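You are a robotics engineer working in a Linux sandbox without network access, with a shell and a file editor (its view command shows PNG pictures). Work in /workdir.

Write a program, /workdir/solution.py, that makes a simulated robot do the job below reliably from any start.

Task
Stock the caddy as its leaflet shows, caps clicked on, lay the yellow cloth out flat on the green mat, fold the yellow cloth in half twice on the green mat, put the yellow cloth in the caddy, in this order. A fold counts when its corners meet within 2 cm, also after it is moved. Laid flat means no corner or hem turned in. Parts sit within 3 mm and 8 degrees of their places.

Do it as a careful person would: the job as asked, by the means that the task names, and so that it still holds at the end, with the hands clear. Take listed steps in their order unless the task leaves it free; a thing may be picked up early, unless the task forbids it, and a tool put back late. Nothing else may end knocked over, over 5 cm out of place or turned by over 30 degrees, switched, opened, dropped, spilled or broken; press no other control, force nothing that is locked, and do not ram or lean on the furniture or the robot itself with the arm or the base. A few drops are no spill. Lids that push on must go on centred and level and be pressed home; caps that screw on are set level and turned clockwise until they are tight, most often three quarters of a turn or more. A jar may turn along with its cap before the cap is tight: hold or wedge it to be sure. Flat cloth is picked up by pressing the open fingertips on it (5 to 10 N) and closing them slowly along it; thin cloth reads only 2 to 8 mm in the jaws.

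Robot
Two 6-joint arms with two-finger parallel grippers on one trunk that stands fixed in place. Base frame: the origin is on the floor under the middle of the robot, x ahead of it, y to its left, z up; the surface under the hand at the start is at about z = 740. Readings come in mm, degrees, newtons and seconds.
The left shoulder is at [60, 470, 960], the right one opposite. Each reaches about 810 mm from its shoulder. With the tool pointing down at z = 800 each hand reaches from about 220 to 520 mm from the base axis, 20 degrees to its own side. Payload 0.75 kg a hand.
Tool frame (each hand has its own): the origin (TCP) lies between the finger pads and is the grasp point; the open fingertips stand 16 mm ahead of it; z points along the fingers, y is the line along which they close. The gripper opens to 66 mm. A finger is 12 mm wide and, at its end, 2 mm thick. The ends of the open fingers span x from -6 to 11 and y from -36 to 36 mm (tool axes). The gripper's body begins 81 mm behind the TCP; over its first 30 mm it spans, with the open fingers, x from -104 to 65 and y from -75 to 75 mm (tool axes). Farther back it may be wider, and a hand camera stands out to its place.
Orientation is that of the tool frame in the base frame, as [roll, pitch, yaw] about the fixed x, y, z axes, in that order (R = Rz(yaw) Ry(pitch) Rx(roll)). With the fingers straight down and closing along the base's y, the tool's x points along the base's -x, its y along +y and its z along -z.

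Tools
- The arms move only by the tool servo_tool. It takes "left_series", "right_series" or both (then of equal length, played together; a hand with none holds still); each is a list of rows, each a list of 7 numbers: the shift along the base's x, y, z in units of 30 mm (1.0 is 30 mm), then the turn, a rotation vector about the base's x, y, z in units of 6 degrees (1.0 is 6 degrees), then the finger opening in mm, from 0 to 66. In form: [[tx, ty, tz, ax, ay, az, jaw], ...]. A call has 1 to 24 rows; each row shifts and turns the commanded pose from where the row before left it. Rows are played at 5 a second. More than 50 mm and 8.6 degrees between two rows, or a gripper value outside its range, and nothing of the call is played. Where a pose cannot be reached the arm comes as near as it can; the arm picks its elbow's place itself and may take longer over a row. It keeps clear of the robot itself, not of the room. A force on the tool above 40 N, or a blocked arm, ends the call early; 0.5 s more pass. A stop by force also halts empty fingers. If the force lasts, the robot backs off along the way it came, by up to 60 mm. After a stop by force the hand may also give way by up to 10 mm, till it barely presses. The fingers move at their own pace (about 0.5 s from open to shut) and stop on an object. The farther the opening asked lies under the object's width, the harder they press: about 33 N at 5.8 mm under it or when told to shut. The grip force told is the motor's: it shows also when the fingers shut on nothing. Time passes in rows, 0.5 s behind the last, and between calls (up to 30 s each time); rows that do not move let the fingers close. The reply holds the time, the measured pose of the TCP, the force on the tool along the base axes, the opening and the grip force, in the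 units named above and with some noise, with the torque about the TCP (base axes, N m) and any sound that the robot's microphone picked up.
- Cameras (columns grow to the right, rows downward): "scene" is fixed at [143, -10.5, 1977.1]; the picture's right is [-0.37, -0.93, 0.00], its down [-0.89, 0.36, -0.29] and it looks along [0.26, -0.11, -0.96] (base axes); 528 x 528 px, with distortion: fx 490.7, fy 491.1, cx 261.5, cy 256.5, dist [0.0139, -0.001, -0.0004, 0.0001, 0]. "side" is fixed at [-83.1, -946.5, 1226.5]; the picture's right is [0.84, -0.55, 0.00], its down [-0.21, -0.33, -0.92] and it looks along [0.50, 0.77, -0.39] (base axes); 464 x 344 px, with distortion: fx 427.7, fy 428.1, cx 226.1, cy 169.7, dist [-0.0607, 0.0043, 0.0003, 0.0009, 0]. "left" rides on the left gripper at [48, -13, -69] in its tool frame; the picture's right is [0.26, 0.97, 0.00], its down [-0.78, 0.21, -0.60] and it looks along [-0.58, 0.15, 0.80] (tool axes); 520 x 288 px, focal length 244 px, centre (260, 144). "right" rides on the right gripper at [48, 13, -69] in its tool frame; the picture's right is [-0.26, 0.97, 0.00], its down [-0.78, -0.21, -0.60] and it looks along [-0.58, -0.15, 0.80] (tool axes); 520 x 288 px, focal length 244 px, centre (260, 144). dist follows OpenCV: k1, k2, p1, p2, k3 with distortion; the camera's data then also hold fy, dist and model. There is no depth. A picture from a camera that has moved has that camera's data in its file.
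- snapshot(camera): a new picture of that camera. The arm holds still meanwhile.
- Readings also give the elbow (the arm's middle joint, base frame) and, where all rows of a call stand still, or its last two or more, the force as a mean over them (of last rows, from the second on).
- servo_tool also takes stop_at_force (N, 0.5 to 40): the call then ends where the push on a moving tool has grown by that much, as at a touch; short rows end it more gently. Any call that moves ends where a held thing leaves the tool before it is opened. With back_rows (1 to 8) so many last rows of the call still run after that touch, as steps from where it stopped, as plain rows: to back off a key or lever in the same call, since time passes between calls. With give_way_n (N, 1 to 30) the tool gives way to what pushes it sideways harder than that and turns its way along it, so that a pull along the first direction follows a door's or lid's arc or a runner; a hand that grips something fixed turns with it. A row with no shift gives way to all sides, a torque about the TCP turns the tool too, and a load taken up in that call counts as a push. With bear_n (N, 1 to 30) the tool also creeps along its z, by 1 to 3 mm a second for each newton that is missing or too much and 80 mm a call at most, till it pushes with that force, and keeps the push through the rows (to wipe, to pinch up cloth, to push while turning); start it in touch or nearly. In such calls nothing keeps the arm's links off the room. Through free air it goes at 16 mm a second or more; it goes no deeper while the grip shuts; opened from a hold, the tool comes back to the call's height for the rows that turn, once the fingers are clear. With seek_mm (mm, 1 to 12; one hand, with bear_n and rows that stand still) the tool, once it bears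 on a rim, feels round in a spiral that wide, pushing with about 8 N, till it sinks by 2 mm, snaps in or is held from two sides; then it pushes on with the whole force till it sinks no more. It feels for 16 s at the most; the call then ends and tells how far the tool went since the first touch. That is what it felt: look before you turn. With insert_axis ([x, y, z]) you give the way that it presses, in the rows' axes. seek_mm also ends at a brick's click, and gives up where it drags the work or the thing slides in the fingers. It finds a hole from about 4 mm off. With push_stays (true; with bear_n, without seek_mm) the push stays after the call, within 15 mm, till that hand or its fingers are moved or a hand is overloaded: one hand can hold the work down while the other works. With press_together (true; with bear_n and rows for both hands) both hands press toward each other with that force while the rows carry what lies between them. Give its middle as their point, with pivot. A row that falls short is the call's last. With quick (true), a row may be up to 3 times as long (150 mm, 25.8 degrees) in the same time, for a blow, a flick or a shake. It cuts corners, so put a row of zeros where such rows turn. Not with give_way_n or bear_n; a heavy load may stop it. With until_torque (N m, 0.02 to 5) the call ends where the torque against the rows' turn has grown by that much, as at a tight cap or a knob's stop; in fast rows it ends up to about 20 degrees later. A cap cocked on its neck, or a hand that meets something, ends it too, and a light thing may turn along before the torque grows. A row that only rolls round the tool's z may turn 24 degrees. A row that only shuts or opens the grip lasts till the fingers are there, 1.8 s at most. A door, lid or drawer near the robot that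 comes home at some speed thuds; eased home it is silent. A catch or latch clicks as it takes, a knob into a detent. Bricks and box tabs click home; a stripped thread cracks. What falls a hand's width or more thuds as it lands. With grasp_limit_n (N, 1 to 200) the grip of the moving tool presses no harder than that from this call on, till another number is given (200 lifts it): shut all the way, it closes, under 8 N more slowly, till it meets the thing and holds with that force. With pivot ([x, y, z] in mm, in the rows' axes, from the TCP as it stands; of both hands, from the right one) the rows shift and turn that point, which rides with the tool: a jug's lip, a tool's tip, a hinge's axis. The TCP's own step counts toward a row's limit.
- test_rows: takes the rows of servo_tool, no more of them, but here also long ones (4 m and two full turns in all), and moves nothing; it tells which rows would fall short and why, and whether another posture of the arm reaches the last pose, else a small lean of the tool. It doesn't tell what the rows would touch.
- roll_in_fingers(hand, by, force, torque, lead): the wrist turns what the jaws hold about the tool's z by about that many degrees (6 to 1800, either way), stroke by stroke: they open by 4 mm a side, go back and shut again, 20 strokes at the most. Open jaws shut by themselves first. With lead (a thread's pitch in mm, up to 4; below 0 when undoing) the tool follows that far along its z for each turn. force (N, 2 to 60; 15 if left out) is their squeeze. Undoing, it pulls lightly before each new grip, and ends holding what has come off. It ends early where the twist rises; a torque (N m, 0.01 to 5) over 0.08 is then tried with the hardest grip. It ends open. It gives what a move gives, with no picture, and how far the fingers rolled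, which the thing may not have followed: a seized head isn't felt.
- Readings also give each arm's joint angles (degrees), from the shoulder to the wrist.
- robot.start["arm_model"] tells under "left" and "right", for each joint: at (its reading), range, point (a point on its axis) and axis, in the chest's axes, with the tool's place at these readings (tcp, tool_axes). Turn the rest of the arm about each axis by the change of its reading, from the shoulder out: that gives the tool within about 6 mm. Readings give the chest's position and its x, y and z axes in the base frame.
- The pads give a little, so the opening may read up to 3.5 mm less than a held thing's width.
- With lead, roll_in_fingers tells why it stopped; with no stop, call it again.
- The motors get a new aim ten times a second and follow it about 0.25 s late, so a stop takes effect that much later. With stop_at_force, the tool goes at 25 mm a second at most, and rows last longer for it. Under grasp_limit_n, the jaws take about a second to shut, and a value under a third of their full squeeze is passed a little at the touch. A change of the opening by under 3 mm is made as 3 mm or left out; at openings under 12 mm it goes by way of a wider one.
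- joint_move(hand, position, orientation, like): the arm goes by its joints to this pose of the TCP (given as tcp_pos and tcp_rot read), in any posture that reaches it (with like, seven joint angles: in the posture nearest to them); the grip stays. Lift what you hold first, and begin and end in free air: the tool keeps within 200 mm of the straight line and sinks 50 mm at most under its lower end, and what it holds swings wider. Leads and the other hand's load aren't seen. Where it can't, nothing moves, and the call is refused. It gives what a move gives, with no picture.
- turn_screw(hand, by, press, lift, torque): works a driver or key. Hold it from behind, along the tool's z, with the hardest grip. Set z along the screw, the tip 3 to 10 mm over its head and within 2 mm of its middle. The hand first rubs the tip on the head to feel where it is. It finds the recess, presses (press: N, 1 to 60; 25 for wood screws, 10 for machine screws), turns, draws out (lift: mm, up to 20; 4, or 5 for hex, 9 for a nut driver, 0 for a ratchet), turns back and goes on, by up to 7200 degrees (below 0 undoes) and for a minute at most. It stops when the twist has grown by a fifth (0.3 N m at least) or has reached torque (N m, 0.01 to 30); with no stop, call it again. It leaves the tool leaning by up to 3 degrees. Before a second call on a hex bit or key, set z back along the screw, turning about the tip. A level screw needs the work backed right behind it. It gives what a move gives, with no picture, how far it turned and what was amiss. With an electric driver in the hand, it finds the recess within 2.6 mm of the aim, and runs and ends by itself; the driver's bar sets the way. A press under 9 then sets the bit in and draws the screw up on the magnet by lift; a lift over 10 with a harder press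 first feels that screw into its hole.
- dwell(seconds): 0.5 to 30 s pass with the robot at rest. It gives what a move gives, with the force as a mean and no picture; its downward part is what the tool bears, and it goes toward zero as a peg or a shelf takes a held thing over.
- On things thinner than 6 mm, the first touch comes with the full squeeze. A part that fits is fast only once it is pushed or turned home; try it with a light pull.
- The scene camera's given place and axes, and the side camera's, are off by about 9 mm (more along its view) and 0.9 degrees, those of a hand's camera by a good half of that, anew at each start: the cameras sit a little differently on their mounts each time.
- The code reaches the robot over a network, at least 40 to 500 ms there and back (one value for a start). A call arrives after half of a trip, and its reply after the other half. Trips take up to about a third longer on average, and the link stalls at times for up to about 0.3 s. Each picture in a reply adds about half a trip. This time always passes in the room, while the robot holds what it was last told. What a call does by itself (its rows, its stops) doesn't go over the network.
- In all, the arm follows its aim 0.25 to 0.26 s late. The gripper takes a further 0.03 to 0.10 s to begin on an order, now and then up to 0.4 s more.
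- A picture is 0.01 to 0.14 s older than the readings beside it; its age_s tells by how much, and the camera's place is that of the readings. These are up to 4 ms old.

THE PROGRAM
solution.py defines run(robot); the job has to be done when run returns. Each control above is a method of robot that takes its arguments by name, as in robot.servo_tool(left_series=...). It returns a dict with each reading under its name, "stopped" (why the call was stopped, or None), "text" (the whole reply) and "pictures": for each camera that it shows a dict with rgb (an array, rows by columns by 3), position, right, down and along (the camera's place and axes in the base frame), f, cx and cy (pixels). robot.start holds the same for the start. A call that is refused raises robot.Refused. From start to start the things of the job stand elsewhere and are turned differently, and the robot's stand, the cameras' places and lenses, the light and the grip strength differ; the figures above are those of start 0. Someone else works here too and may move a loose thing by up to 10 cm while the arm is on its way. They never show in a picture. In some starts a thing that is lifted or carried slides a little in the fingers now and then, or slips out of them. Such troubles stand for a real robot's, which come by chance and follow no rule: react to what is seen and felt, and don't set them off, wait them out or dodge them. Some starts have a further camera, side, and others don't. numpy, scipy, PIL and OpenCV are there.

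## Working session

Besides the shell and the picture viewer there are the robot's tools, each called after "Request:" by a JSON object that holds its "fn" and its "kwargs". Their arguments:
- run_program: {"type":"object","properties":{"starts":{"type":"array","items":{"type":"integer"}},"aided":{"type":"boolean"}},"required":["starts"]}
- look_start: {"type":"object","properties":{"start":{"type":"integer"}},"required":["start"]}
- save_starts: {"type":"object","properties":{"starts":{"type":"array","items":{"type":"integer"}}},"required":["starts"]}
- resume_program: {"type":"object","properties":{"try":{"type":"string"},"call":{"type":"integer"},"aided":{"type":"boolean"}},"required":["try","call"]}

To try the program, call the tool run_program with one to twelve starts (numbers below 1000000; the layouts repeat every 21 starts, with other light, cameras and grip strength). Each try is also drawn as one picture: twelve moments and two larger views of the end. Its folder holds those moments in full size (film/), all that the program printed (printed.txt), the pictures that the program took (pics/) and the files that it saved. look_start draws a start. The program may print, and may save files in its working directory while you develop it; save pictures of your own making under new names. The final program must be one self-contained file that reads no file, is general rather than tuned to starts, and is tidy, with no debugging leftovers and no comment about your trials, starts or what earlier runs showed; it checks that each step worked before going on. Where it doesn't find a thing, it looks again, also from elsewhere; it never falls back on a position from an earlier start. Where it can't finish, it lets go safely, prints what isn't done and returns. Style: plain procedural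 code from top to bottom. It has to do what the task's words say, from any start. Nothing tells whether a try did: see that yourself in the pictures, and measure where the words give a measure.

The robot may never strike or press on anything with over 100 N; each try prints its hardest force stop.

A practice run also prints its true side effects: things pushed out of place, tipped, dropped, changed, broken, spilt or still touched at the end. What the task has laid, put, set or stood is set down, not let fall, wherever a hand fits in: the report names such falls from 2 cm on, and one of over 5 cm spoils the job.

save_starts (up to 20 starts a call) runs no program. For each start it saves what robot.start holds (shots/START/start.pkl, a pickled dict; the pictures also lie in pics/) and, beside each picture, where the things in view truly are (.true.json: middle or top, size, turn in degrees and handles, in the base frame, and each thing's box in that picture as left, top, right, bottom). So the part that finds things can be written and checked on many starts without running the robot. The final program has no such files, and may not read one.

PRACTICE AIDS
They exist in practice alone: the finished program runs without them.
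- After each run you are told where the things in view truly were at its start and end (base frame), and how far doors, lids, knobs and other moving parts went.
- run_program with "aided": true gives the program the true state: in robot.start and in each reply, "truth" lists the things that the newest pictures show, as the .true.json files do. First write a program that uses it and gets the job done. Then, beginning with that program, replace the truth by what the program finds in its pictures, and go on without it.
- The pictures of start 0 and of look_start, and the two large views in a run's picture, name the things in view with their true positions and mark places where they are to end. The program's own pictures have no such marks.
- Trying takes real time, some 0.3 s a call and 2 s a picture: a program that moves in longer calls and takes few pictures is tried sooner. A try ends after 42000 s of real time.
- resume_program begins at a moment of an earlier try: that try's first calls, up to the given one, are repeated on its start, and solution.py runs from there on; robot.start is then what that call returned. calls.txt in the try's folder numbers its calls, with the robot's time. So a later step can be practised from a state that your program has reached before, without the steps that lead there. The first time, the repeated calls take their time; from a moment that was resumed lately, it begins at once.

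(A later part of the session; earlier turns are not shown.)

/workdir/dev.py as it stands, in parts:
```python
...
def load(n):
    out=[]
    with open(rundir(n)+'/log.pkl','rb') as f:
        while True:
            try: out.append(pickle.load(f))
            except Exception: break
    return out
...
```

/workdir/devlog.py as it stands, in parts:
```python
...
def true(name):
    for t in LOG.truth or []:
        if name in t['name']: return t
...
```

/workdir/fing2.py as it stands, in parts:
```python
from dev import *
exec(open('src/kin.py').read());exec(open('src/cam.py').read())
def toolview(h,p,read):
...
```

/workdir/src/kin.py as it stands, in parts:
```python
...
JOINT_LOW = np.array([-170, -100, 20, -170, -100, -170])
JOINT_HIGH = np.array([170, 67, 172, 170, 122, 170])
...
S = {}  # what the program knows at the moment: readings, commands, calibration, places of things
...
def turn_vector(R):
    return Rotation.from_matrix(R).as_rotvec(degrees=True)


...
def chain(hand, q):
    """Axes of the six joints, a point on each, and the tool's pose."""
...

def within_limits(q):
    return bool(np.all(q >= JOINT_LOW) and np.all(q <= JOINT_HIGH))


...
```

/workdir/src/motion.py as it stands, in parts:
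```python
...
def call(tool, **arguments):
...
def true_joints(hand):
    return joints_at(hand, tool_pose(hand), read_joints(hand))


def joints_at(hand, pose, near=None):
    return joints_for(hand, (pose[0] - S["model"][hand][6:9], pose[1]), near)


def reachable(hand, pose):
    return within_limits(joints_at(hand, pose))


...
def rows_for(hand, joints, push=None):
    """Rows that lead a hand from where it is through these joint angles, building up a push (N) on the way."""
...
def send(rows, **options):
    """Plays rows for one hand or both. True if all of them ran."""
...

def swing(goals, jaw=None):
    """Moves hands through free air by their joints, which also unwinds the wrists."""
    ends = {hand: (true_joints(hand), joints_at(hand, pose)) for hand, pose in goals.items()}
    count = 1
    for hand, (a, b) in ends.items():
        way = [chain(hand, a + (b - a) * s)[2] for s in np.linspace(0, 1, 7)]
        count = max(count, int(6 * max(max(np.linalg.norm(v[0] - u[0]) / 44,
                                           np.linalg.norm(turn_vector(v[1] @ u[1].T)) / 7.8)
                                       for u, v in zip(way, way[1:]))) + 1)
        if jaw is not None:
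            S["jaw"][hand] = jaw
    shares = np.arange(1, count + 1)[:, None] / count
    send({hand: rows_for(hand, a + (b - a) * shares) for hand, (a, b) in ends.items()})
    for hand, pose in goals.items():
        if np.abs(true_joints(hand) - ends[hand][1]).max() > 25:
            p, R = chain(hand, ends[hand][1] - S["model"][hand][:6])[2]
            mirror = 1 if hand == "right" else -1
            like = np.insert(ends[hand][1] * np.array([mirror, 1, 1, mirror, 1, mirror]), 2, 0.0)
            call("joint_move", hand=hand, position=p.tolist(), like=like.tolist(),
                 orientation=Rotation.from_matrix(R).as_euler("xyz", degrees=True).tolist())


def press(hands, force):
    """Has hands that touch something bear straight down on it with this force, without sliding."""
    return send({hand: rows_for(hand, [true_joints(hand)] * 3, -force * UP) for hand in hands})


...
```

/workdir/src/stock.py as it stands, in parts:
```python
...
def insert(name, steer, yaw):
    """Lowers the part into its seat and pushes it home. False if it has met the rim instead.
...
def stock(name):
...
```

View /workdir/v/a.jpg

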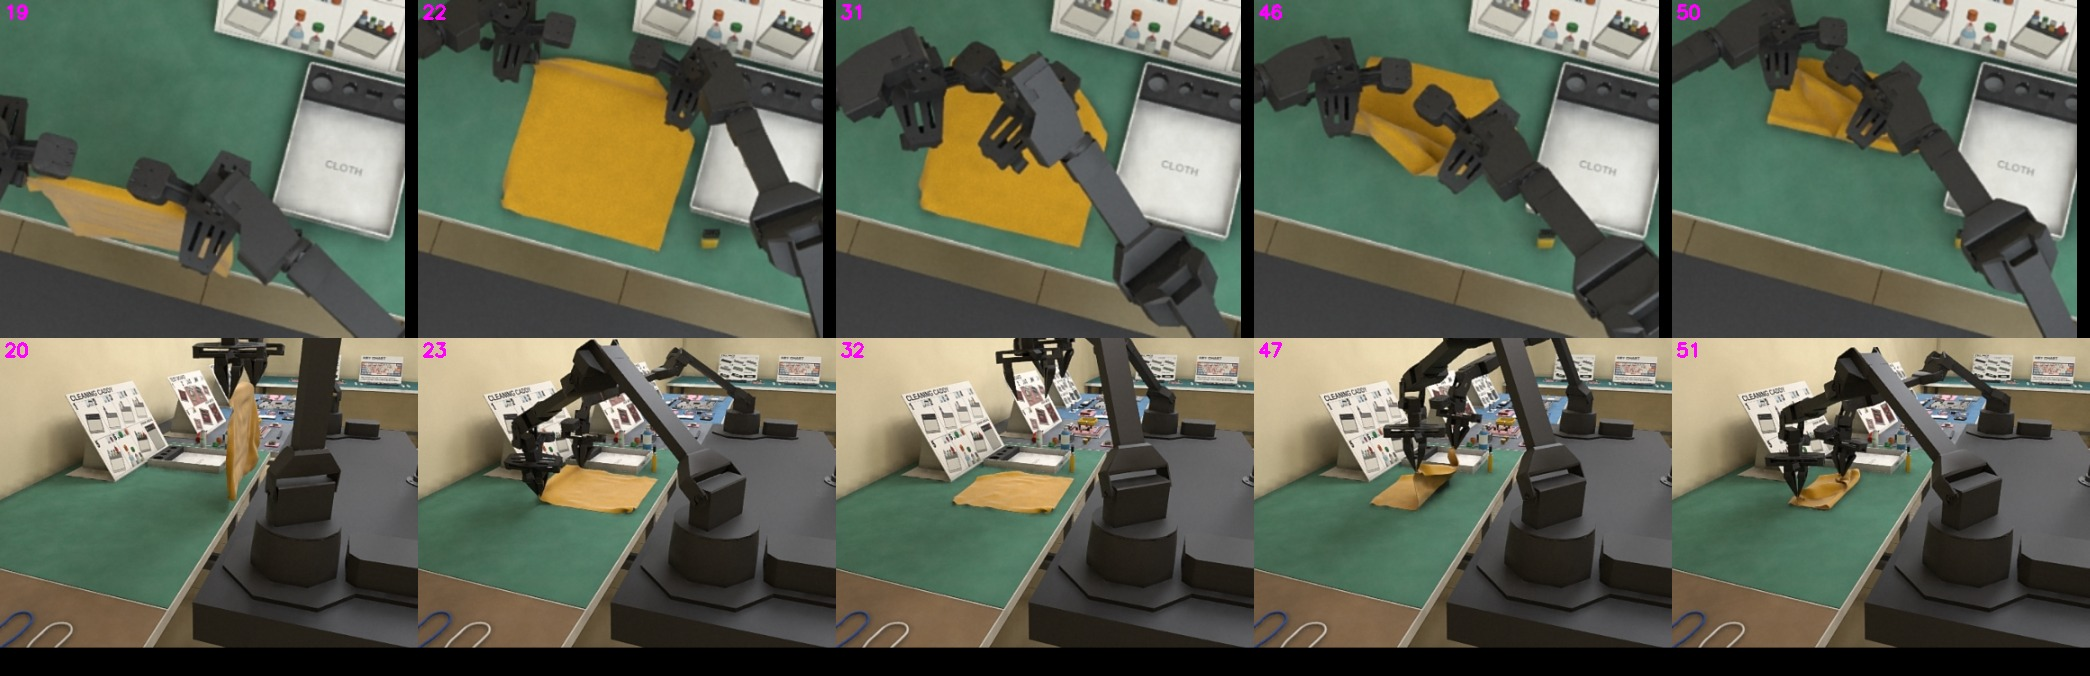

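View /workdir/v/b.jpg

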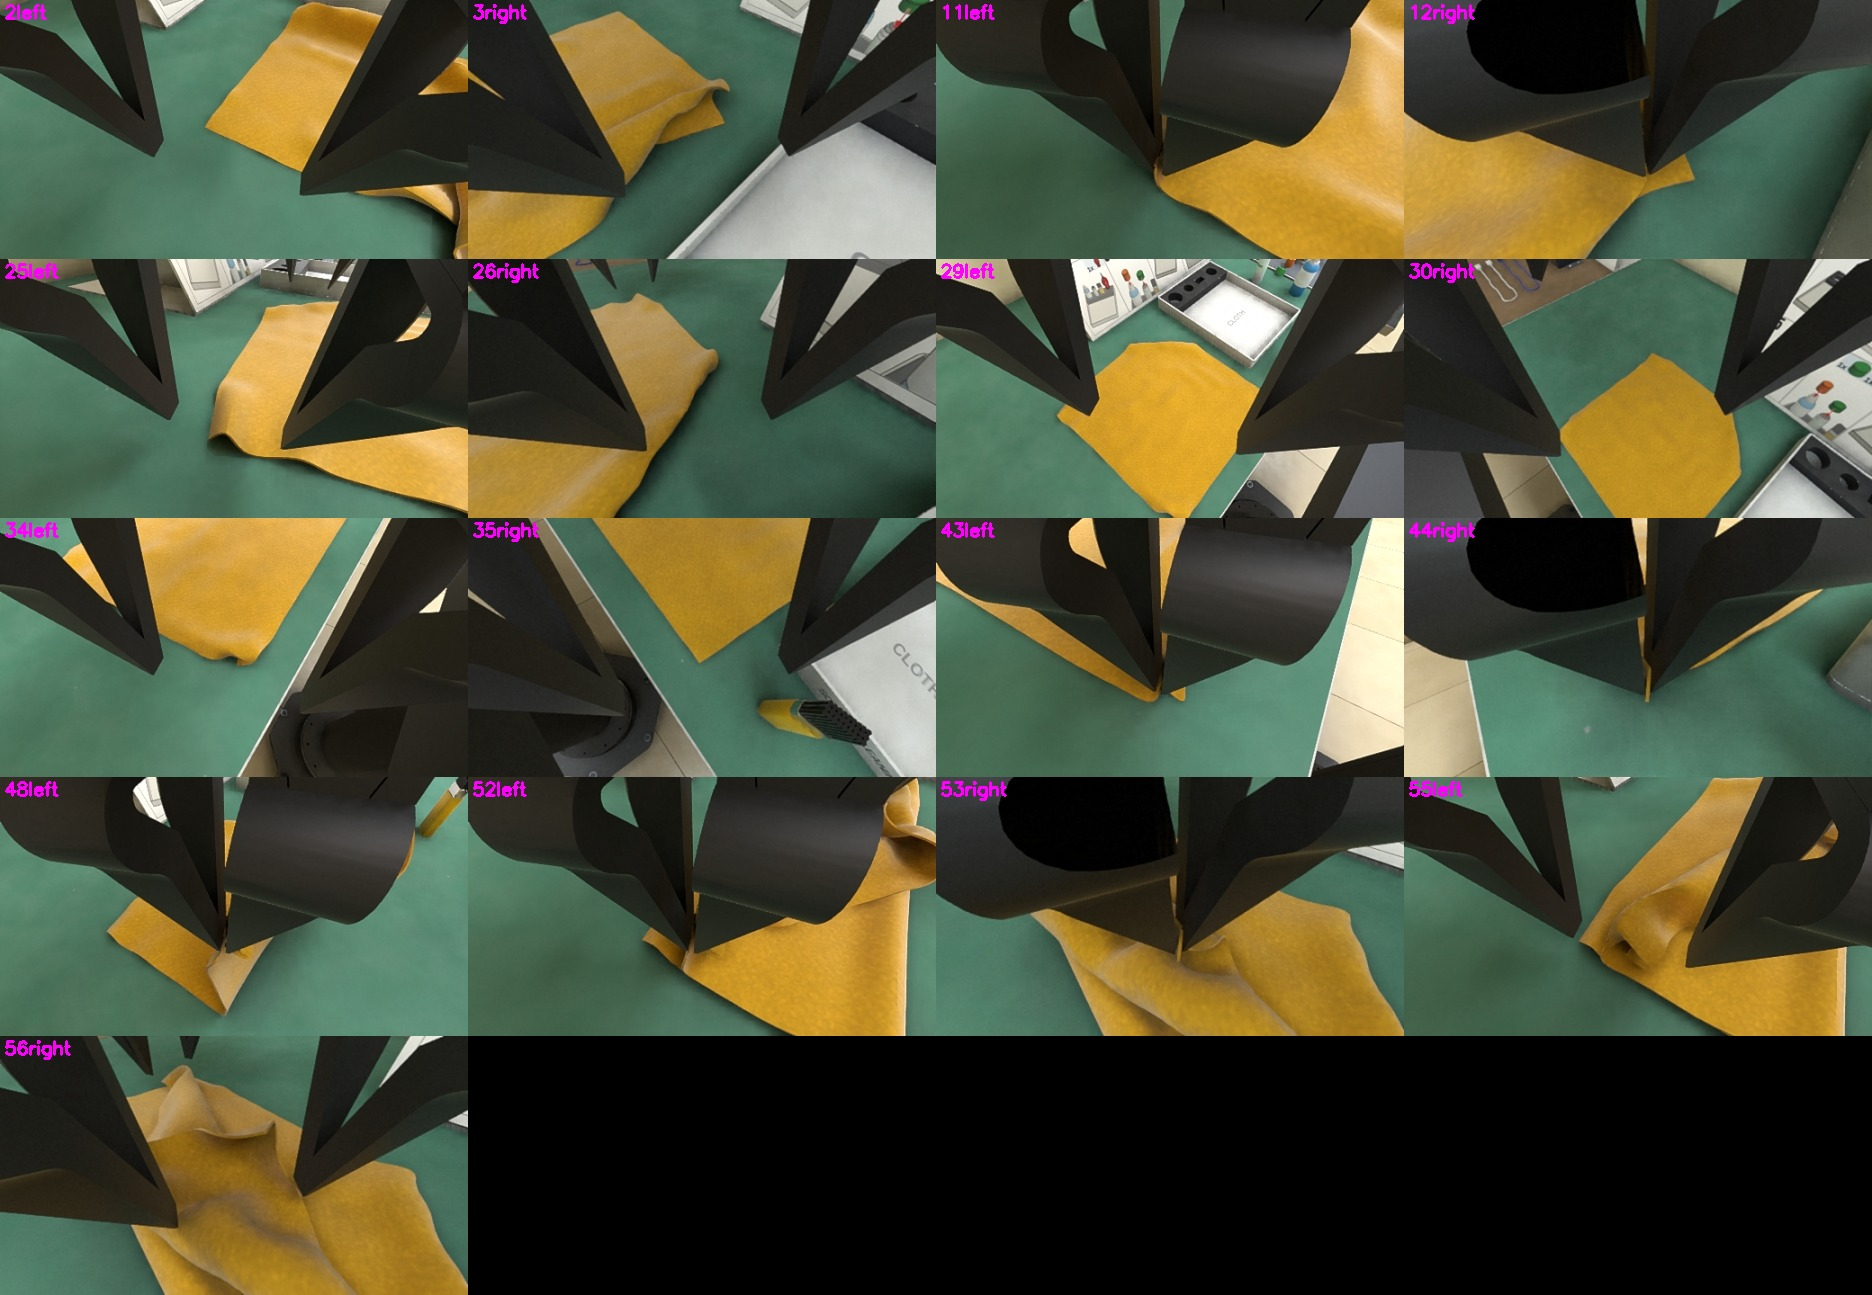

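```bash
cd /workdir
sed -n '90,135p' runs/017_start1/calls.txt | cut -c1-110; python3 - <<'E'
import json,glob
for s in range(21):
    fs=glob.glob(f'/workdir/shots/{s}/**/*scene*.true.json',recursive=True)
    if not fs: print(s,'none'); continue
    T=json.load(open(fs[0])); T=T if isinstance(T,list) else T.get('things',T)
    d={t['name']:t for t in T}
    c=d.get('yellow cloth',{}); m=[t for n,t in d.items() if 'mat' in n]
    print(s,d.get('white cleaning caddy',{}).get('centre'),c.get('centre'),c.get('size'),c.get('lies_open'),[(t['centre'],t['size']) for t in m][:1])
print(c)
E
```

```text
90 140.6 s snapshot
91 143.2 s servo_tool
92 143.6 s snapshot
93 146.1 s servo_tool
94 149.4 s servo_tool
95 149.7 s snapshot
96 150.1 s snapshot
97 151.8 s servo_tool
98 152.9 s servo_tool
99 154.1 s servo_tool
100 155.0 s servo_tool
101 156.4 s servo_tool
102 160.2 s servo_tool
103 161.5 s servo_tool
104 161.7 s snapshot
105 162.1 s snapshot
106 166.1 s servo_tool
107 167.1 s servo_tool
108 168.1 s servo_tool
109 169.2 s servo_tool
110 170.2 s servo_tool
111 171.2 s servo_tool
112 171.5 s snapshot
113 171.9 s snapshot
114 176.6 s servo_tool
115 176.8 s snapshot
116 177.2 s snapshot
117 178.8 s servo_tool
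118 179.1 s snapshot
119 179.4 s snapshot
120 180.7 s servo_tool
121 183.1 s servo_tool
122 183.3 s snapshot
123 183.6 s snapshot
124 184.1 s snapshot
125 184.4 s snapshot
126 186.7 s servo_tool
127 186.9 s snapshot
128 187.3 s snapshot
129 189.4 s servo_tool
130 190.6 s servo_tool
131 191.5 s servo_tool
132 192.6 s servo_tool
133 194.0 s servo_tool
134 208.5 s servo_tool
135 210.3 s servo_toolTraceback (most recent call last):
  File "<stdin>", line 8, in <module>
KeyError: 'centre'
```

```bash
cd /workdir && cat src/stock.py
```

```text
# ---------------------------------------------------------------- stocking the caddy

HOLES = {"bottle": (101.5, 69.5), "tube": (101.5, 21.7), "brush": (101.5, -20), "puffer": (101.5, -67.3)}
CLOSES = {"lid": "tube", "cap": "bottle"}
SEAT_HEIGHT = {"bottle": 4, "tube": 4, "brush": 4, "puffer": 4, "lid": 76, "cap": 90}  # of the foot, over the mat
ENTRY_HEIGHT = {"bottle": 26, "tube": 26, "brush": 26, "puffer": 26, "lid": 87, "cap": 110}
GRIP_HEIGHT = {"bottle": 60, "tube": 60, "brush": 62, "puffer": 50, "lid": 10, "cap": 12}
GRIP_FORCE = {"bottle": 25, "tube": 20, "brush": 25, "puffer": 28, "lid": 28, "cap": 28}
SQUEEZED = {"puffer": (31, 72)}  # heights between which the grip changes a part's outline
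PAD = np.array([4.0, 0, 8])  # the middle of the pads, in the tool's frame
CARRY_HEIGHT = 122.0
PART_VIEWS = {"right": [((380, -430, 1020), 0, -20), ((360, -240, 1020), 20, -22), ((350, -100, 985), 50, -8)],
              "left": [((335, 90, 1010), -45, -22)]}


def seat_of(name):
    return from_caddy(np.array([*HOLES[CLOSES.get(name, name)], SEAT_HEIGHT[name]], float))


def grip_width(name, across=0):
    if name == "brush":
        return 2 * (section(name, 50)[0] if across else BRUSH_HALF_WIDTH)
    return 2 * section(name, GRIP_HEIGHT[name])[0]


def gripper_pieces(opening):
    """Points all over each finger and each block of the gripper's body, in the tool's frame."""
    fingers = [np.array([[x, side * (opening / 2 + share * min(2 + 0.48 * d, 23)), TIP - d] for d in range(0, 85, 4)
                         for x in np.linspace(max(-0.42 * d, -29), min(10 + 0.27 * d, 27), 3 + d // 10)
                         for share in (0.1, 1)]) for side in (-1, 1)]
    blocks = [(np.linspace(-32, 22, 5), np.linspace(-76, 76, 13), (-68, -97)),
              (np.linspace(35, 66, 3), np.linspace(-5, 28, 3), (-66, -90)),
              (np.linspace(-106, -40, 5), np.linspace(-48, 48, 7), (-92, -135))]
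    return fingers + [np.vstack([grid(xs, ys, z) for z in zs]) for xs, ys, zs in blocks]


def clearance(points, but=None):
    """The least distance from these points to the caddy, its leaflet and the parts."""
    local = to_caddy(points)
    gaps = [np.max(np.abs(local) - CADDY_HIGH, 1), S["leaflet"] + 0.3 * local[:, 2] - points[:, 0]]
    for name, foot in [*S["feet"].items(), *((name, seat_of(name)) for name in S["seated"])]:
        if name not in (but, CLOSES.get(but)):
            heights, radii, _ = zip(*PROFILES[name])
            z = points[:, 2] - foot[2]
            radius = BRUSH_HALF_WIDTH if name == "brush" else np.interp(z, heights, radii)
            gaps.append(np.maximum(np.linalg.norm((points - foot)[:, :2], axis=1) - radius, z - heights[-1]))
    return np.min(gaps)


def strain(hand, pose):
    """How awkward a pose is for an arm: 0 when easy, over 100 when out of the question."""
    q = joints_at(hand, pose)
    span = np.linalg.norm(pose[0] - HAND_LENGTH * pose[1][:, 2] - SHOULDER[hand] - S["model"][hand][6:9])
    return (200 * (not within_limits(q) or span > 594) + max(0, span - 560) / 4 + max(0, 30 - abs(q[4]))
            + max(0, abs(q[3]) - 40) / 4 + max(0, abs(q[5]) - 110) / 4)


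def would_reach(hand, poses):
    last, rows = tool_pose(hand), []
    for pose in poses:
        rows.append([*((pose[0] - last[0]) / 30).tolist(), *(turn_vector(pose[1] @ last[1].T) / 6).tolist(), OPEN])
        last = pose
    return not any("fall short" in key for key in call("test_rows", **{hand + "_series": rows}))


def grip_pose(name, foot, azimuth, lean):
    return pose_with(PAD, foot + GRIP_HEIGHT[name] * UP, tool_frame(azimuth, lean))


def grip_cost(name, foot, azimuth, lean, opening, rise):
    pose = grip_pose(name, foot, azimuth, lean)
    points = np.vstack(gripper_pieces(opening)) @ pose[1].T + pose[0]
    on_cloth = np.linalg.norm(points[points[:, 2] < TABLE + 35, None, :2] - S["heap"][:, :2], axis=2)
    return (max(strain("right", pose), strain("right", shifted(pose, rise * UP)))
            + 4 * max(0, 7 - clearance(points, name)) + max(0, 12 - np.min(on_cloth, initial=99))
            + abs(wrap(azimuth - radial("right", foot))) / 40)


def plan_grips(name, foot, yaw):
    """Ways to carry a part to its seat, best first: lean, azimuth at the pick, azimuth at the seat, width held."""
    seat, plans = seat_of(name), []
    for lean in (0, 8, 14, 20, 26, 32, 38, 44):
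        if name == "brush":
            pairs = [(yaw + k + flip, S["caddy"][2] + k, grip_width(name, k)) for k in (0, 90, -90) for flip in (-180, 0, 180)]
        else:
            azimuth = min(range(-45, 91, 15), key=lambda a: grip_cost(name, seat, a, lean, grip_width(name) + 6, 50))
            pairs = [(a, azimuth, grip_width(name)) for a in radial("right", foot) + np.arange(-90, 91, 15)]
        plans += [(grip_cost(name, foot, pick, lean, width + 16, CARRY_HEIGHT) + abs(lean - 18) / 6
                   + grip_cost(name, seat, place, lean, width + 6, 50), lean, pick, place, width)
                  for pick, place, width in pairs]
    dbg("plans", [np.round(p, 1).tolist() for p in sorted(plans)[:2]])
    return [plan[1:] for plan in sorted(plans) if plan[0] < 200]


def note_heap(views):
    """Notes where on the mat the crumpled cloth lies."""
    places = grid(np.arange(250, 720, 10), S["caddy"][1] + np.arange(-200, 520, 10), TABLE + 4)
    free = np.array([sample(view["free"], project(view, places), order=0) for view in views])
    cloth = np.array([sample(colour_map(view, "cloth"), project(view, places)) for view in views])
    S["heap"] = places[(cloth * free).sum(0) > 0.75 * free.sum(0) + 0.2]


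def note_parts(views):
    for name in PROFILES:
        if name not in S["seated"]:
            foot, score = search_part(name, views)
            dbg("seen", name, foot, round(score, 2))
            S["feet"].pop(name, None)
            if score > 0.25:
                S["feet"][name] = foot
    note_heap(views)


def survey(hand):
    return [look_from(hand, (np.array(place, float), tool_frame(azimuth, lean))) for place, azimuth, lean in PART_VIEWS[hand]]


def rise(hand, z):
    pose = tool_pose(hand)
    if pose[0][2] < z:
        go(hand, (at(pose[0], z), pose[1]))


def descend(hand, pose, stages):
    """Comes down on a pose in stages, each of which puts right what the last one missed."""
    for height in stages:
        if not go(hand, shifted(pose, height * UP), step=26):
            return False
    return True


def pick_part(name):
    """Takes a standing part. Returns its pose in the tool's frame and the yaw it is to get, or None."""
    foot = S["feet"][name]
    middle = foot + height_of(name) / 2 * UP
    first = look_from("right", viewpoint("right", middle, radial("right", foot), 5, 200, 890))
    foot, score = search_part(name, [first], foot, 15)
    x, fit = fit_standing(name, [first], foot)
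    dbg("first", name, x, round(score, 2), round(fit, 2))
    if score < 0.25 or fit < 0.4:
        return None
    foot = S["feet"][name] = at(x, TABLE)
    for lean, azimuth, place, width in plan_grips(name, foot, x[2])[:8]:
        grip = grip_pose(name, foot, azimuth, lean)
        above = shifted(grip, (height_of(name) + 32 - GRIP_HEIGHT[name]) * UP)
        high = at(grip[0], max(890, above[0][2])), grip[1]
        if would_reach("right", [high, grip]):
            break
    else:
        raise Stuck(f"the {name} is out of reach")
    swing({"right": high})
    go("right", above, above)
    second = look("right")
    (x2, fit), yaw = fit_part(name, [second], standing, np.array([8, 8, 10.0]), x, (14, 8, 4, 2.5)), x[2]
    x, both = fit_part(name, [first, second], standing, np.array([8, 8, 10.0]), x2, (4, 2.5))
    dbg("second", x2, round(fit, 2), x, round(both, 2), lean, round(azimuth), place)
    if fit < 0.4:
        return None
    if name == "brush":
        azimuth += x[2] - yaw
    grip = grip_pose(name, at(x, TABLE), azimuth, lean)
    S["jaw"]["right"] = min(width + 16, OPEN)
    if not descend("right", grip, (30, 12, 0)):
        return None
    dbg("off", tool_pose("right")[0] - grip[0])
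    still(["right"], [0], grasp_limit_n=GRIP_FORCE[name])
    dbg("width", reading("right", "gripper_width"), reading("right", "grasp_force"))
    if abs(reading("right", "gripper_width") - width + 1.5) > 7:
        still(["right"], [min(width + 16, OPEN)])
        return None
    p, R = tool_pose("right")
    yaw = x[2] if name == "brush" else azimuth
    held = (at(x, TABLE) - p) @ R * [1, 0, 1], R.T @ turn([0, 0, yaw])
    return held, yaw + place - azimuth - S["caddy"][2]


def tool_for(held, foot, yaw):
    return pose_with(held[0], foot, turn([0, 0, yaw]) @ held[1].T)


def held_pose(held):
    p, R = tool_pose("right")
    return p + R @ held[0], R @ held[1]


def blanked(view, pieces, margin):
    """The view with these convex pieces, each a set of points, left out."""
    hidden = np.zeros(view["free"].shape, np.uint8)
    for points in pieces:
        cv2.fillConvexPoly(hidden, cv2.convexHull(np.clip(project(view, points), -3000, 3000).astype(np.int32)), 1)
    return dict(view, free=view["free"] * (1 - cv2.dilate(hidden, np.ones((2 * margin + 1,) * 2, np.uint8))))


def without(view, poses):
    """The view with these parts, given with their poses, left out."""
    stacks = [rings(name, 20) @ R.T + p for name, (p, R) in poses.items()]
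    return blanked(view, [np.vstack(pair) for stack in stacks for pair in zip(stack, stack[1:])], 3)


def without_gripper(view, hand, margin):
    if view["name"] == hand:
        return view
    p, R = tool_pose(hand)
    return blanked(view, [points @ R.T + p for points in gripper_pieces(reading(hand, "gripper_width"))], margin)


def in_front(view, pose, but=None):
    """The poses of the seated parts that are nearer to the camera than a pose."""
    poses = {name: (seat_of(name), turn([0, 0, S["caddy"][2]])) for name in S["seated"] if name != but}
    distance = np.linalg.norm((pose[0] - view["t"])[:2])
    return {name: other for name, other in poses.items()
            if np.linalg.norm((other[0] - view["t"])[:2]) < distance - 20 or CLOSES.get(name, "") == but}


def hole_rims():
    """Samples of the rims of the rack's empty holes, in the caddy's frame."""
    out = [np.zeros((0, 9))]
    for name in set(HOLES) - set(S["seated"]):
        corners = rings(name)[0] + 0.5 * np.array([towards(a) for a in np.arange(0, 360, 7.5)])
        if name == "brush":
            corners = np.array([[7.5, 13.5, 0], [-7.5, 13.5, 0], [-7.5, -13.5, 0], [7.5, -13.5, 0]])
        corners = corners[::2 if name != "brush" else 1] + at(HOLES[name], RACK_HIGH[2])
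        out += [line_samples(a, b, np.cross(unit(b - a), UP), 2.5) for a, b in zip(corners, np.roll(corners, -1, 0))]
    return np.vstack(out)


def sunk(pose):
    """The heights on a part that the rack hides."""
    return -1, TABLE + RACK_HIGH[2] + 2 - pose[0][2]


def rack_edges(view, radius):
    """Edges of the caddy, of its empty holes and of the parts that stand in it, all placed in the room."""
    upright = turn([0, 0, S["caddy"][2]])
    seated = {name: (seat_of(name), upright) for name in S["seated"]}
    bare = without(view, seated)
    points, pixels, normals = caddy_edges(bare, radius)
    edges = [(from_caddy(points), pixels, normals)]
    rims = hole_rims()
    rims = np.c_[from_caddy(rims[:, :3]), rims[:, 3:6] @ upright.T, rims[:, 6:] @ upright.T]
    if len(rims):
        pixels, normals, found = find_edges(bare, np.minimum(brightness(view), 90), rims, radius, 5)
        edges.append((rims[found, :3], pixels[found], normals[found]))
    for name, pose in seated.items():
        points, pixels, normals = part_edges(without(view, in_front(view, pose, name)), name, pose, radius,
                                             sunk(pose))[0]
        edges.append((points @ upright.T + pose[0], pixels, normals))
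    return [np.vstack(column) for column in zip(*edges)]


def sight(name, held):
    """Sees the held part and the rack with both hands' cameras, and notes if the caddy has crept.

    Returns how the part lies in the fingers; the same with the arm's own error added, to steer by; and how much of the
    part's outline agrees."""
    still(["right"], [0])
    views, (p, R) = [look(hand) for hand in HANDS], tool_pose("right")
    grip = held[0] + held[1][:, 2] * GRIP_HEIGHT[name]

    def in_tool(x):
        turned = turn([x[15], x[16], 0]) @ held[1] @ turn([0, 0, x[17]])
        return grip + x[12:15] - turned[:, 2] * GRIP_HEIGHT[name], turned

    def scene(x):
        fitted = [dict(view, R=view["R"] @ turn(y[:3]), t=view["t"] + y[3:] - at(x[18:], 0))
                  for view, y in zip(views, (x[:6], x[6:12]))]
        swivel = fitted[1]["R"] @ views[1]["R"].T
        foot, axes = in_tool(x)
        return fitted, (fitted[1]["t"] + swivel @ (p + R @ foot - views[1]["t"]), swivel @ R @ axes)

    def errors(x):
        fitted, (foot, axes) = scene(x)
        return (np.concatenate([edge_errors(view, *edges) for view, edges in zip(fitted, rack)]),
                np.concatenate([edge_errors(view, e[0] @ axes.T + foot, *e[1:]) for view, (e, _) in zip(fitted, part)]))

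    start = x = np.r_[S.get("drift", np.zeros(12)), np.zeros(8)]
    drift = 1.0 if "drift" in S else 3.0
    spread = np.r_[[0.3] * 3, [2 * drift] * 3, [0.2] * 3, [drift] * 3, 2, 0.7, 3, 1.5, 4, 2.5, 1, 1]
    for radius in (10, 6, 4, 2.5, 2.5):
        fitted, pose = scene(x)
        rack = [rack_edges(without(without_gripper(view, "right", 4), {name: pose}), radius) for view in fitted]
        part = [part_edges(without(without_gripper(view, "right", 0), in_front(view, pose)), name, pose, radius, hidden)
                for view, hidden in zip(fitted, (sunk(pose), SQUEEZED.get(name, sunk(pose))))]
        x = least_squares(lambda x: np.r_[0.5 * softened(np.concatenate(errors(x)), radius / 4), (x - start) / spread],
                          x, x_scale=spread, max_nfev=8).x
    fit = (np.abs(errors(x)[1]) < 1.3).sum() / max(sum(count for _, count in part), 25)
    S["drift"], S["caddy"] = x[:12] * np.repeat([0, 1, 0, 1], 3), S["caddy"] + at(x[18:], 0)
    S["FIT"], (foot, axes) = scene(np.r_[x[:18], 0, 0])
    dbg("sight", x, round(fit, 2), [len(e[0]) for e in rack], [len(e[0][0]) for e in part], name,
        "EST", foot + axes[:, 2] * height_of(name) / 2 - seat_of(name) - height_of(name) / 2 * UP, round(tilt(axes)), "TRUE", true_off(name))
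    return in_tool(x), ((foot - p) @ R, R.T @ axes), fit


def tilt(axes):
    return np.degrees(np.arccos(min(axes[2, 2], 1.0)))


def caddy_agreement(view):
    """The share of the caddy's visible outline that is found where the caddy is thought to be."""
    view = without(without_gripper(view, "right", 5), {name: standing([*seat_of(name)[:2], 0]) for name in S["seated"]})
    fitted, edges = fitted_to_caddy(view, (8, 4, 2.5), (0.4, 0.4, 0.4, 3, 3, 3))
    outline = from_caddy(box_outline(CADDY_LOW, CADDY_HIGH, to_caddy(view["t"]), 6)[:, :3])
    moved = np.linalg.norm(fitted["t"] - view["t"])
    share = len(edges[0]) / max(sample(view["free"], project(fitted, outline), order=0).sum(), 20)
    dbg("caddy agrees", round(share, 2), round(moved, 1))
    return share if moved < 9 else 0


def find_caddy(hand):
    """Finds the caddy anew after it has been moved."""
    middle = from_caddy(np.zeros(3))
    views = [without_gripper(look_from(hand, viewpoint(hand, middle, radial(hand, middle) + azimuth, 10, 450)), "right", 5)
             for azimuth in (-15, 5)]
    caddy = max((search_caddy(view, S["caddy"], 120) for view in views), key=lambda found: found[1])[0]
    for radius in (12, 8, 4, 2.5):
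        edges = [caddy_edges(view, radius, caddy) for view in views]
        caddy = least_squares(lambda x: softened(np.concatenate(
            [edge_errors(view, from_caddy(e[0], x), *e[1:]) for view, e in zip(views, edges)] + [0.01 * (x - caddy)]),
            radius / 4), caddy).x
    dbg("caddy", S["caddy"], "->", caddy)
    S["caddy"] = caddy


def watch(name):
    """Brings the left hand's camera to bear on a part's seat, making sure of the caddy's place."""
    for attempt in range(2):
        target = at(seat_of(name), TABLE + 0.5 * ENTRY_HEIGHT[name] + 20)
        view = look_from("left", viewpoint("left", target, radial("left", target) + 7, 24, 320, 920))
        if attempt or caddy_agreement(view) > 0.4:
            return
        find_caddy("left")


def mouth_of(name):
    """The mouth of a part's seat, and axes there: outwards from the shoulder, leftwards and up."""
    mouth = at(seat_of(name), TABLE + ENTRY_HEIGHT[name])
    return mouth, turn([0, 0, radial("right", mouth)])


def off_mouth(name, steer):
    mouth, axes = mouth_of(name)
    dbg("   at", (held_pose(steer)[0] - mouth) @ axes, reading("right", "contact_force"), S["sounds"])
    return (held_pose(steer)[0] - mouth) @ axes


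def lead_foot(name, steer, *offsets, step=9):
    """Shifts the tool so that the held part's foot passes through these offsets from the mouth of its seat."""
    now, axes = off_mouth(name, steer), mouth_of(name)[1]
    go("right", *[shifted(tool_pose("right"), axes @ (offset - now)) for offset in np.array(offsets)], step=step, rest=1)
    return off_mouth(name, steer)


def upright_at(name, held, yaw, offset):
    mouth, axes = mouth_of(name)
    return tool_for(held, mouth + axes @ offset, yaw + S["caddy"][2])


def insert(name, steer, yaw):
    """Lowers the part into its seat and pushes it home. False if it has met the rim instead.

    A part for the rack lands a little short and slides outwards until it sinks in; a cap comes straight down."""
    depth, short = ENTRY_HEIGHT[name] - SEAT_HEIGHT[name], 0 if name in CLOSES else -2.5
    S["sounds"] = ""
    lead_foot(name, steer, (short - 2, -1, 6))
    for _ in range(3):
        off = lead_foot(name, steer, (short, 0, 2))
        if abs(off[0] - short) < 1.6 and abs(off[1]) < 0.7:
            break
    off = lead_foot(name, steer, (short, 0, -2), (short / 2, 0, -3.5), (0, 0, -5))
    if off[2] > -3:
        off = lead_foot(name, steer, (0, -1.5, -3), (0, 1.5, -3), (0, 0, -3.5))
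    if off[2] > -3:
        return False
    for height in (-0.6 * depth, -depth, -depth):
        if off[2] > 2 - depth:
            go("right", upright_at(name, steer, yaw, (0, 0, height)), step=9, rest=1)
            off = off_mouth(name, steer)
    if name in CLOSES and off[2] > 5 - depth:
        off = lead_foot(name, steer, *[(*(4 * towards(a)[:2]), off[2]) for a in range(0, 361, 60)], (0, 0, off[2] - 2))
    if off[2] > 6 - depth:
        return False
    for force in (12, 19, 26, 32) if name in CLOSES else (4,):
        if "snap" not in S["sounds"]:
            press(["right"], force)
            off_mouth(name, steer)
    press(["right"], 0)
    return name not in CLOSES or "snap" in S["sounds"]


def set_part(name, held, yaw):
    """Carries the held part to its seat and sets it in. False if it has slipped out on the way."""
    S["feet"].pop(name)
    go("right", shifted(tool_pose("right"), (TABLE + CARRY_HEIGHT - held_pose(held)[0][2]) * UP), step=30)
    go("right", upright_at(name, held, yaw, (-45, -20, CARRY_HEIGHT - ENTRY_HEIGHT[name])), step=30)
    watch(name)
    steer = held
    for attempt in range(9):
        if reading("right", "gripper_width") < 4:
            return False
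        off = off_mouth(name, steer)
        if off[2] < 5:
            lead_foot(name, steer, (*off[:2], 18), step=20)
        go("right", *[upright_at(name, steer, yaw, offset) for offset in ((-26, -12, 26), (-10, -5, 13))], step=20)
        held, steer, fit = sight(name, held)
        if fit < 0.35 or off_mouth(name, steer)[2] < 6 or tilt(held_pose(steer)[1]) > 3.5 + attempt / 3:
            continue
        if insert(name, steer, yaw):
            held, steer, fit = sight(name, held)
            foot, axes = held_pose(steer)
            if name in CLOSES or fit > 0.35 and np.linalg.norm(foot - seat_of(name)) < 6 and tilt(axes) < 7:
                break
    else:
        raise Stuck(f"the {name} does not go into its place")
    still(["right"], [min(max(reading("right", "gripper_width"), grip_width(name)) + 12, OPEN)])
    go("right", shifted(tool_pose("right"), (height_of(name) - GRIP_HEIGHT[name] + 35) * UP), step=20)
    S["seated"].append(name)
    return True


def stock(name):
    for attempt in range(5):
        rise("right", 890)
        if attempt or name not in S["feet"]:
            note_parts(survey("right"))
        got = name in S["feet"] and pick_part(name)
        done = got and set_part(name, *got)
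        swing({"left": PARKED["left"]})
        if done:
            return
    raise Stuck(f"the {name} could not be taken")


def prepare(robot):
    begin(robot)
    S.update(feet={}, seated=[])
    swing(PARKED, OPEN)
    S["caddy"], score = search_caddy(look("scene"))
    views = calibrate("right", 1)[0] + survey("right")
    swing({"right": PARKED["right"]})
    views += calibrate("left", 0)[0] + survey("left")
    swing({"left": PARKED["left"]})
    S["leaflet"] = S["caddy"][0] + 158
    note_parts(views)
```

```bash
cd /workdir && python3 - <<'E'
import json,glob
for s in range(21):
    fs=glob.glob(f'/workdir/shots/{s}/**/*scene*.true.json',recursive=True)
    if not fs: print(s,'none'); continue
    T=json.load(open(fs[0])); T=T if isinstance(T,list) else T.get('things',T)
    d={t['name']:t for t in T}
    c=d.get('yellow cloth',{}); m=[t for n,t in d.items() if 'mat' in n]
    print(s,d.get('white cleaning caddy',{}).get('centre'),[int(v) for v in c.get('centre')[:2]],[[int(v) for v in p[:2]] for p in c.get('own_corners')],c.get('lies_open'))
print(c,m)
E
```

```text
0 [500.0, -310.0, 754.0] [494, -137] [[464, -95], [408, -142], [572, -219], [532, -92]] 0.22
1 [500.0, -260.0, 754.0] [509, -32] [[458, 3], [438, -77], [621, -75], [522, 33]] 0.27
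2 [500.0, -210.0, 754.0] [538, 10] [[502, 43], [480, -34], [645, -58], [556, 65]] 0.24
3 [550.0, -260.0, 754.0] [565, 8] [[520, 42], [475, -22], [668, -53], [560, 66]] 0.27
4 [500.0, -260.0, 754.0] [511, -10] [[455, 13], [451, -64], [619, -69], [525, 52]] 0.24
5 [500.0, -260.0, 754.0] [481, 24] [[432, 59], [399, -10], [594, -38], [481, 83]] 0.28
6 [500.0, -260.0, 754.0] [506, 65] [[463, 108], [424, 38], [586, -8], [534, 128]] 0.29
7 [500.0, -260.0, 754.0] [488, 7] [[452, 72], [431, -51], [536, -79], [547, 57]] 0.3
8 [500.0, -260.0, 754.0] [438, 36] [[408, 76], [354, 34], [512, -73], [478, 84]] 0.26
9 [500.0, -260.0, 754.0] [485, -70] [[438, -37], [412, -108], [594, -115], [481, 3]] 0.28
10 [500.0, -260.0, 754.0] [424, 20] [[393, 67], [338, 8], [504, -44], [445, 79]] 0.26
11 [500.0, -160.0, 754.0] [474, 16] [[421, 87], [416, -20], [573, -9], [467, 85]] 0.26
12 [500.0, -260.0, 754.0] [445, 11] [[409, 76], [324, 26], [550, -56], [471, 78]] 0.32
13 [500.0, -260.0, 754.0] [426, 8] [[401, 60], [340, 4], [508, -81], [476, 65]] 0.27
14 [500.0, -260.0, 754.0] [555, -43] [[517, -2], [476, -64], [645, -127], [594, 7]] 0.26
15 [500.0, -260.0, 754.0] [495, -28] [[451, 11], [421, -64], [611, -95], [497, 40]] 0.27
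16 [500.0, -260.0, 754.0] [491, -20] [[432, 7], [425, -73], [623, -31], [476, 47]] 0.28
17 [500.0, -260.0, 754.0] [541, -8] [[520, 46], [460, -7], [606, -111], [586, 41]] 0.27
18 [500.0, -310.0, 754.0] [546, -69] [[502, -43], [471, -113], [657, -108], [576, 3]] 0.24
19 [500.0, -310.0, 754.0] [522, -70] [[470, -35], [451, -103], [628, -155], [537, -12]] 0.23
20 none
{'name': 'yellow cloth', 'centre': [522.0, -70.0, 758.0], 'corners': [[440.0, -87.0, 759.0], [604.0, -182.0, 754.0], [628.0, -155.0, 741.0], [450.0, 2.0, 745.0]], 'top_z': 806.0, 'own_corners': [[470.0, -35.0, 741.0], [451.0, -103.0, 776.0], [628.0, -155.0, 741.0], [537.0, -12.0, 767.0]], 'lies_open': 0.23, 'box': [294, 248, 379, 338]} [{'name': 'green mat', 'top': [574.0, -35.0, 740.0], 'size': [997.0, 633.0], 'yaw': -90.0}]
```

```bash
cd /workdir && python3 - <<'E'
import re
s=open('src/kin.py').read()
s=s.replace('''def within_limits(q):
    return bool(np.all(q >= JOINT_LOW) and np.all(q <= JOINT_HIGH))
''','''def within_limits(hand, q):
    read = q - S["model"][hand][:6]
    return bool(np.all(read >= JOINT_LOW) and np.all(read <= JOINT_HIGH))
''')
open('src/kin.py','w').write(s)
s=open('src/motion.py').read()
s=s.replace("return within_limits(joints_at(hand, pose))","return within_limits(hand, joints_at(hand, pose))")
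old=s[s.index("def swing("):s.index("def press(")]
new='''def sweep(goals):
    """Moves hands by their joints, straight from where these stand to where they must. True if all rows ran."""
    ends = {hand: (true_joints(hand), joints_at(hand, pose)) for hand, pose in goals.items()}
    count = 1
    for hand, (a, b) in ends.items():
        way = [chain(hand, a + (b - a) * s)[2] for s in np.linspace(0, 1, 7)]
        count = max(count, int(6 * max(max(np.linalg.norm(v[0] - u[0]) / 44,
                                           np.linalg.norm(turn_vector(v[1] @ u[1].T)) / 7.8)
                                       for u, v in zip(way, way[1:]))) + 1)
    shares = np.arange(1, count + 1)[:, None] / count
    return send({hand: rows_for(hand, a + (b - a) * shares) for hand, (a, b) in ends.items()})


def swing(goals, jaw=None):
    """Moves hands through free air by their joints, which also unwinds the wrists. True if they have got there."""
    def astray(hand):
        return np.abs(true_joints(hand) - joints_at(hand, goals[hand])).max()

    if jaw is not None:
        S["jaw"].update({hand: jaw for hand in goals})
    if not sweep(goals):
        for hand in [*goals, *goals]:
            if astray(hand) > 4:
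                sweep({hand: goals[hand]})
    for hand in goals:
        if astray(hand) > 25:
            q = joints_at(hand, goals[hand]) - S["model"][hand][:6]
            p, R = chain(hand, q)[2]
            mirror = 1 if hand == "right" else -1
            like = np.insert(q * np.array([mirror, 1, 1, mirror, 1, mirror]), 2, 0.0)
            try:
                call("joint_move", hand=hand, position=p.tolist(), like=like.tolist(),
                     orientation=Rotation.from_matrix(R).as_euler("xyz", degrees=True).tolist())
            except Stuck:
                return False
    return all(astray(hand) < 8 for hand in goals)


'''
s=s.replace(old,new)
open('src/motion.py','w').write(s)
s=open('src/stock.py').read()
s=s.replace("not within_limits(q)","not within_limits(hand, q)")
open('src/stock.py','w').write(s)
E
grep -n "within_limits" src/*.py exp/c*.py; python3 - <<'E'
import pickle
d=pickle.load(open('/workdir/shots/0/start.pkl','rb'))
print([j['range'] for j in d['arm_model']['left']['joints']] if 'joints' in d['arm_model']['left'] else d['arm_model']['left'])
E
grep -h STOP runs/01[4-7]*/dbg.txt | cut -c1-260 | sort -k3 | uniq -f2 | head -20; sed -n 1,200p src/calib.py | grep -n "def \|^[A-Z_]* =" ; grep -n "def colour_map" -A22 src/parts.py
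```

```text
src/kin.py:97:def within_limits(hand, q):
src/motion.py:46:    return within_limits(hand, joints_at(hand, pose))
src/stock.py:55:    return (200 * (not within_limits(hand, q) or span > 594) + max(0, span - 560) / 4 + max(0, 30 - abs(q[4]))
{'at': [62.28, 29.33, 0.0, 45.18, 0.03, 106.46, 61.96], 'range': [[-175.0, 175.0], [-104.0, 70.0], [0.0, 0.0], [2.0, 178.0], [-175.0, 175.0], [-105.0, 126.0], [-175.0, 175.0]], 'point': [[60.0, 470.0, -48.0], [60.0, 470.0, 0.0], [60.0, 470.0, 0.0], [152.5, 294.0, 232.4], [242.2, 123.3, 285.8], [287.0, 38.0, 312.5], [286.1, 39.6, 207.8]], 'axis': [[0.0, 0.0, -1.0], [0.8852, 0.4652, 0.0], [0.0, 0.0, 0.0], [0.8852, 0.4652, 0.0], [-0.4483, 0.8531, -0.2671], [0.8853, 0.4651, -0.0005], [0.0083, -0.0146, 0.9999]], 'slides': [False, False, False, False, False, False, False], 'tcp': [285.4, 41.0, 112.8], 'tool_axes': [[-1.0, 0.0048, 0.0076], [0.0049, 0.9999, 0.0146], [-0.0075, 0.0146, -0.9999]]}
[58 224s] STOP None [('left hand out of reach, approached as far as the arm can', 'row 4 (row 4: the arm would meet the other arm; short by 17.0 mm and 1.0 degrees)'), ('right hand out of reach, approached as far as the arm can', 'row 4 (row 4: the arm would m
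[97 124s] STOP None [('left hand out of reach, approached as far as the arm can', 'row 8 (row 8: joint 5 at its end (1 is at the shoulder); short by 13.0 mm and 2.0 degrees)')]
[70 101s] STOP None [('left hand out of reach, approached as far as the arm can', 'row 8 (row 8: joint 5 at its end (1 is at the shoulder); short by 24.0 mm and 2.0 degrees)')]
[75 120s] STOP None [('left hand out of reach, approached as far as the arm can', 'row 8 (row 8: joint 5 at its end (1 is at the shoulder); short by 5.0 mm and 1.0 degrees)')]
[91 143s] STOP None [('left hand out of reach, approached as far as the arm can', 'row 9 (row 9: joint 5 at its end (1 is at the shoulder); short by 23.0 mm and 3.0 degrees)')]
[75 268s] STOP None [('right hand out of reach, approached as far as the arm can', "row 1 (row 1: the arm can't take that pose from this posture; short by 0.0 mm and 4.0 degrees)")]
[50 223s] STOP None [('right hand out of reach, approached as far as the arm can', "row 1 (row 1: the arm can't take that pose from this posture; short by 0.0 mm and 5.0 degrees)")]
[70 112s] STOP None [('right hand out of reach, approached as far as the arm can', "row 1 (row 1: the arm can't take that pose from this posture; short by 0.0 mm and 7.0 degrees)")]
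[79 273s] STOP None [('right hand out of reach, approached as far as the arm can', 'row 11 (row 11: joint 5 at its end (1 is at the shoulder); short by 12.0 mm and 2.0 degrees)')]
[28 189s] STOP None [('right hand out of reach, approached as far as the arm can', 'row 11 (row 11: joint 5 at its end (1 is at the shoulder); short by 33.0 mm and 4.0 degrees)')]
[28 183s] STOP None [('right hand out of reach, approached as far as the arm can', 'row 8 (row 8: the arm is stretched; short by 32.0 mm and 3.0 degrees)')]
[54 227s] STOP None [('right hand out of reach, approached as far as the arm can', 'row 9 (row 9: joint 5 at its end (1 is at the shoulder); short by 11.0 mm and 2.0 degrees)')]
[56 87s] STOP stopped in row 1 (left hand): the held thing left the tool; the commanded pose is now the measured one []
[84 111s] STOP stopped in row 1 (right hand): the held thing left the tool; the commanded pose is now the measured one []
[41 208s] STOP stopped in row 10 (left hand): the held thing left the tool; the commanded pose is now the measured one []
[63 229s] STOP stopped in row 5 (left hand): the held thing left the tool; the commanded pose is now the measured one []
[9 160s] STOP stopped in row 9 (left hand): the held thing left the tool; the commanded pose is now the measured one []
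[12 164s] STOP stopped in row 9 (right hand): the held thing left the tool; the commanded pose is now the measured one []
3:def hue_sat_val(view):
11:def ramp(value, low, high):
15:def hue_near(hue, middle, width, soft=4.0):
19:def mat_colour(view):
24:def mat_brightness(view):
34:TRAY_MIDDLE = np.array([-29.0, 0, 4])
35:MODEL_SPREAD = np.array([1.2, 0.8, 0.8, 2.5, 2.5, 2.5, 14, 5, 3, 0.4, 0.4, 0.4, 4, 4, 7])
38:def from_caddy(points, caddy=None):
43:def to_caddy(points, caddy=None):
48:def camera_in_tool(hand):
55:def finger_outline(opening):
69:def clear_of_fingers(view, opening):
81:def calibrated(raw, model):
92:def look(name):
101:def fit_mount(hand, views):
116:def softened(errors, scale):
121:def grid(xs, ys, z):
125:def caddy_patches(view):
137:def search_caddy(view, near=(520.0, -150.0, 0.0), within=330):
153:def aimed_at_caddy(view, reach, count):
168:def greenness(view):
173:def brightness(view):
177:def caddy_edges(view, radius, caddy=None):
194:def fitted_to_caddy(view, radii, spread=(3, 3, 3, 12, 12, 12)):
19:def colour_map(view, colour):
20-    """How much each pixel looks like a colour, from 0 to 1."""
21-    maps = view.setdefault("maps", {})
22-    if colour not in maps:
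23-        hue, sat, val = hue_sat_val(view)
24-        level = mat_brightness(view)
25-        if colour == "mat":
26-            maps[colour] = mat_colour(view) * (1 - colour_map(view, "green"))
27-        elif colour == "any":
28-            maps[colour] = 1 - colour_map(view, "mat")
29-        elif colour == "pale":
30-            maps[colour] = ramp(sat, 0.3 + 0.12 * hue_near(hue, 80, 45), 0.2) * ramp(val, 0.5 * level, 0.7 * level)
31-        elif colour == "dark":
32-            maps[colour] = ramp(val, 0.75 * level, 0.55 * level) * ramp(sat, 0.55, 0.4)
33-        else:
34-            middle, width, least = HUES[colour]
35-            maps[colour] = hue_near(hue, middle, width) * ramp(sat, least - 0.08, least + 0.08) * ramp(val, 0.08, 0.13)
36-    return maps[colour]
37-
38-
39-def height_of(name):
40-    return PROFILES[name][-1][0]
41-
```

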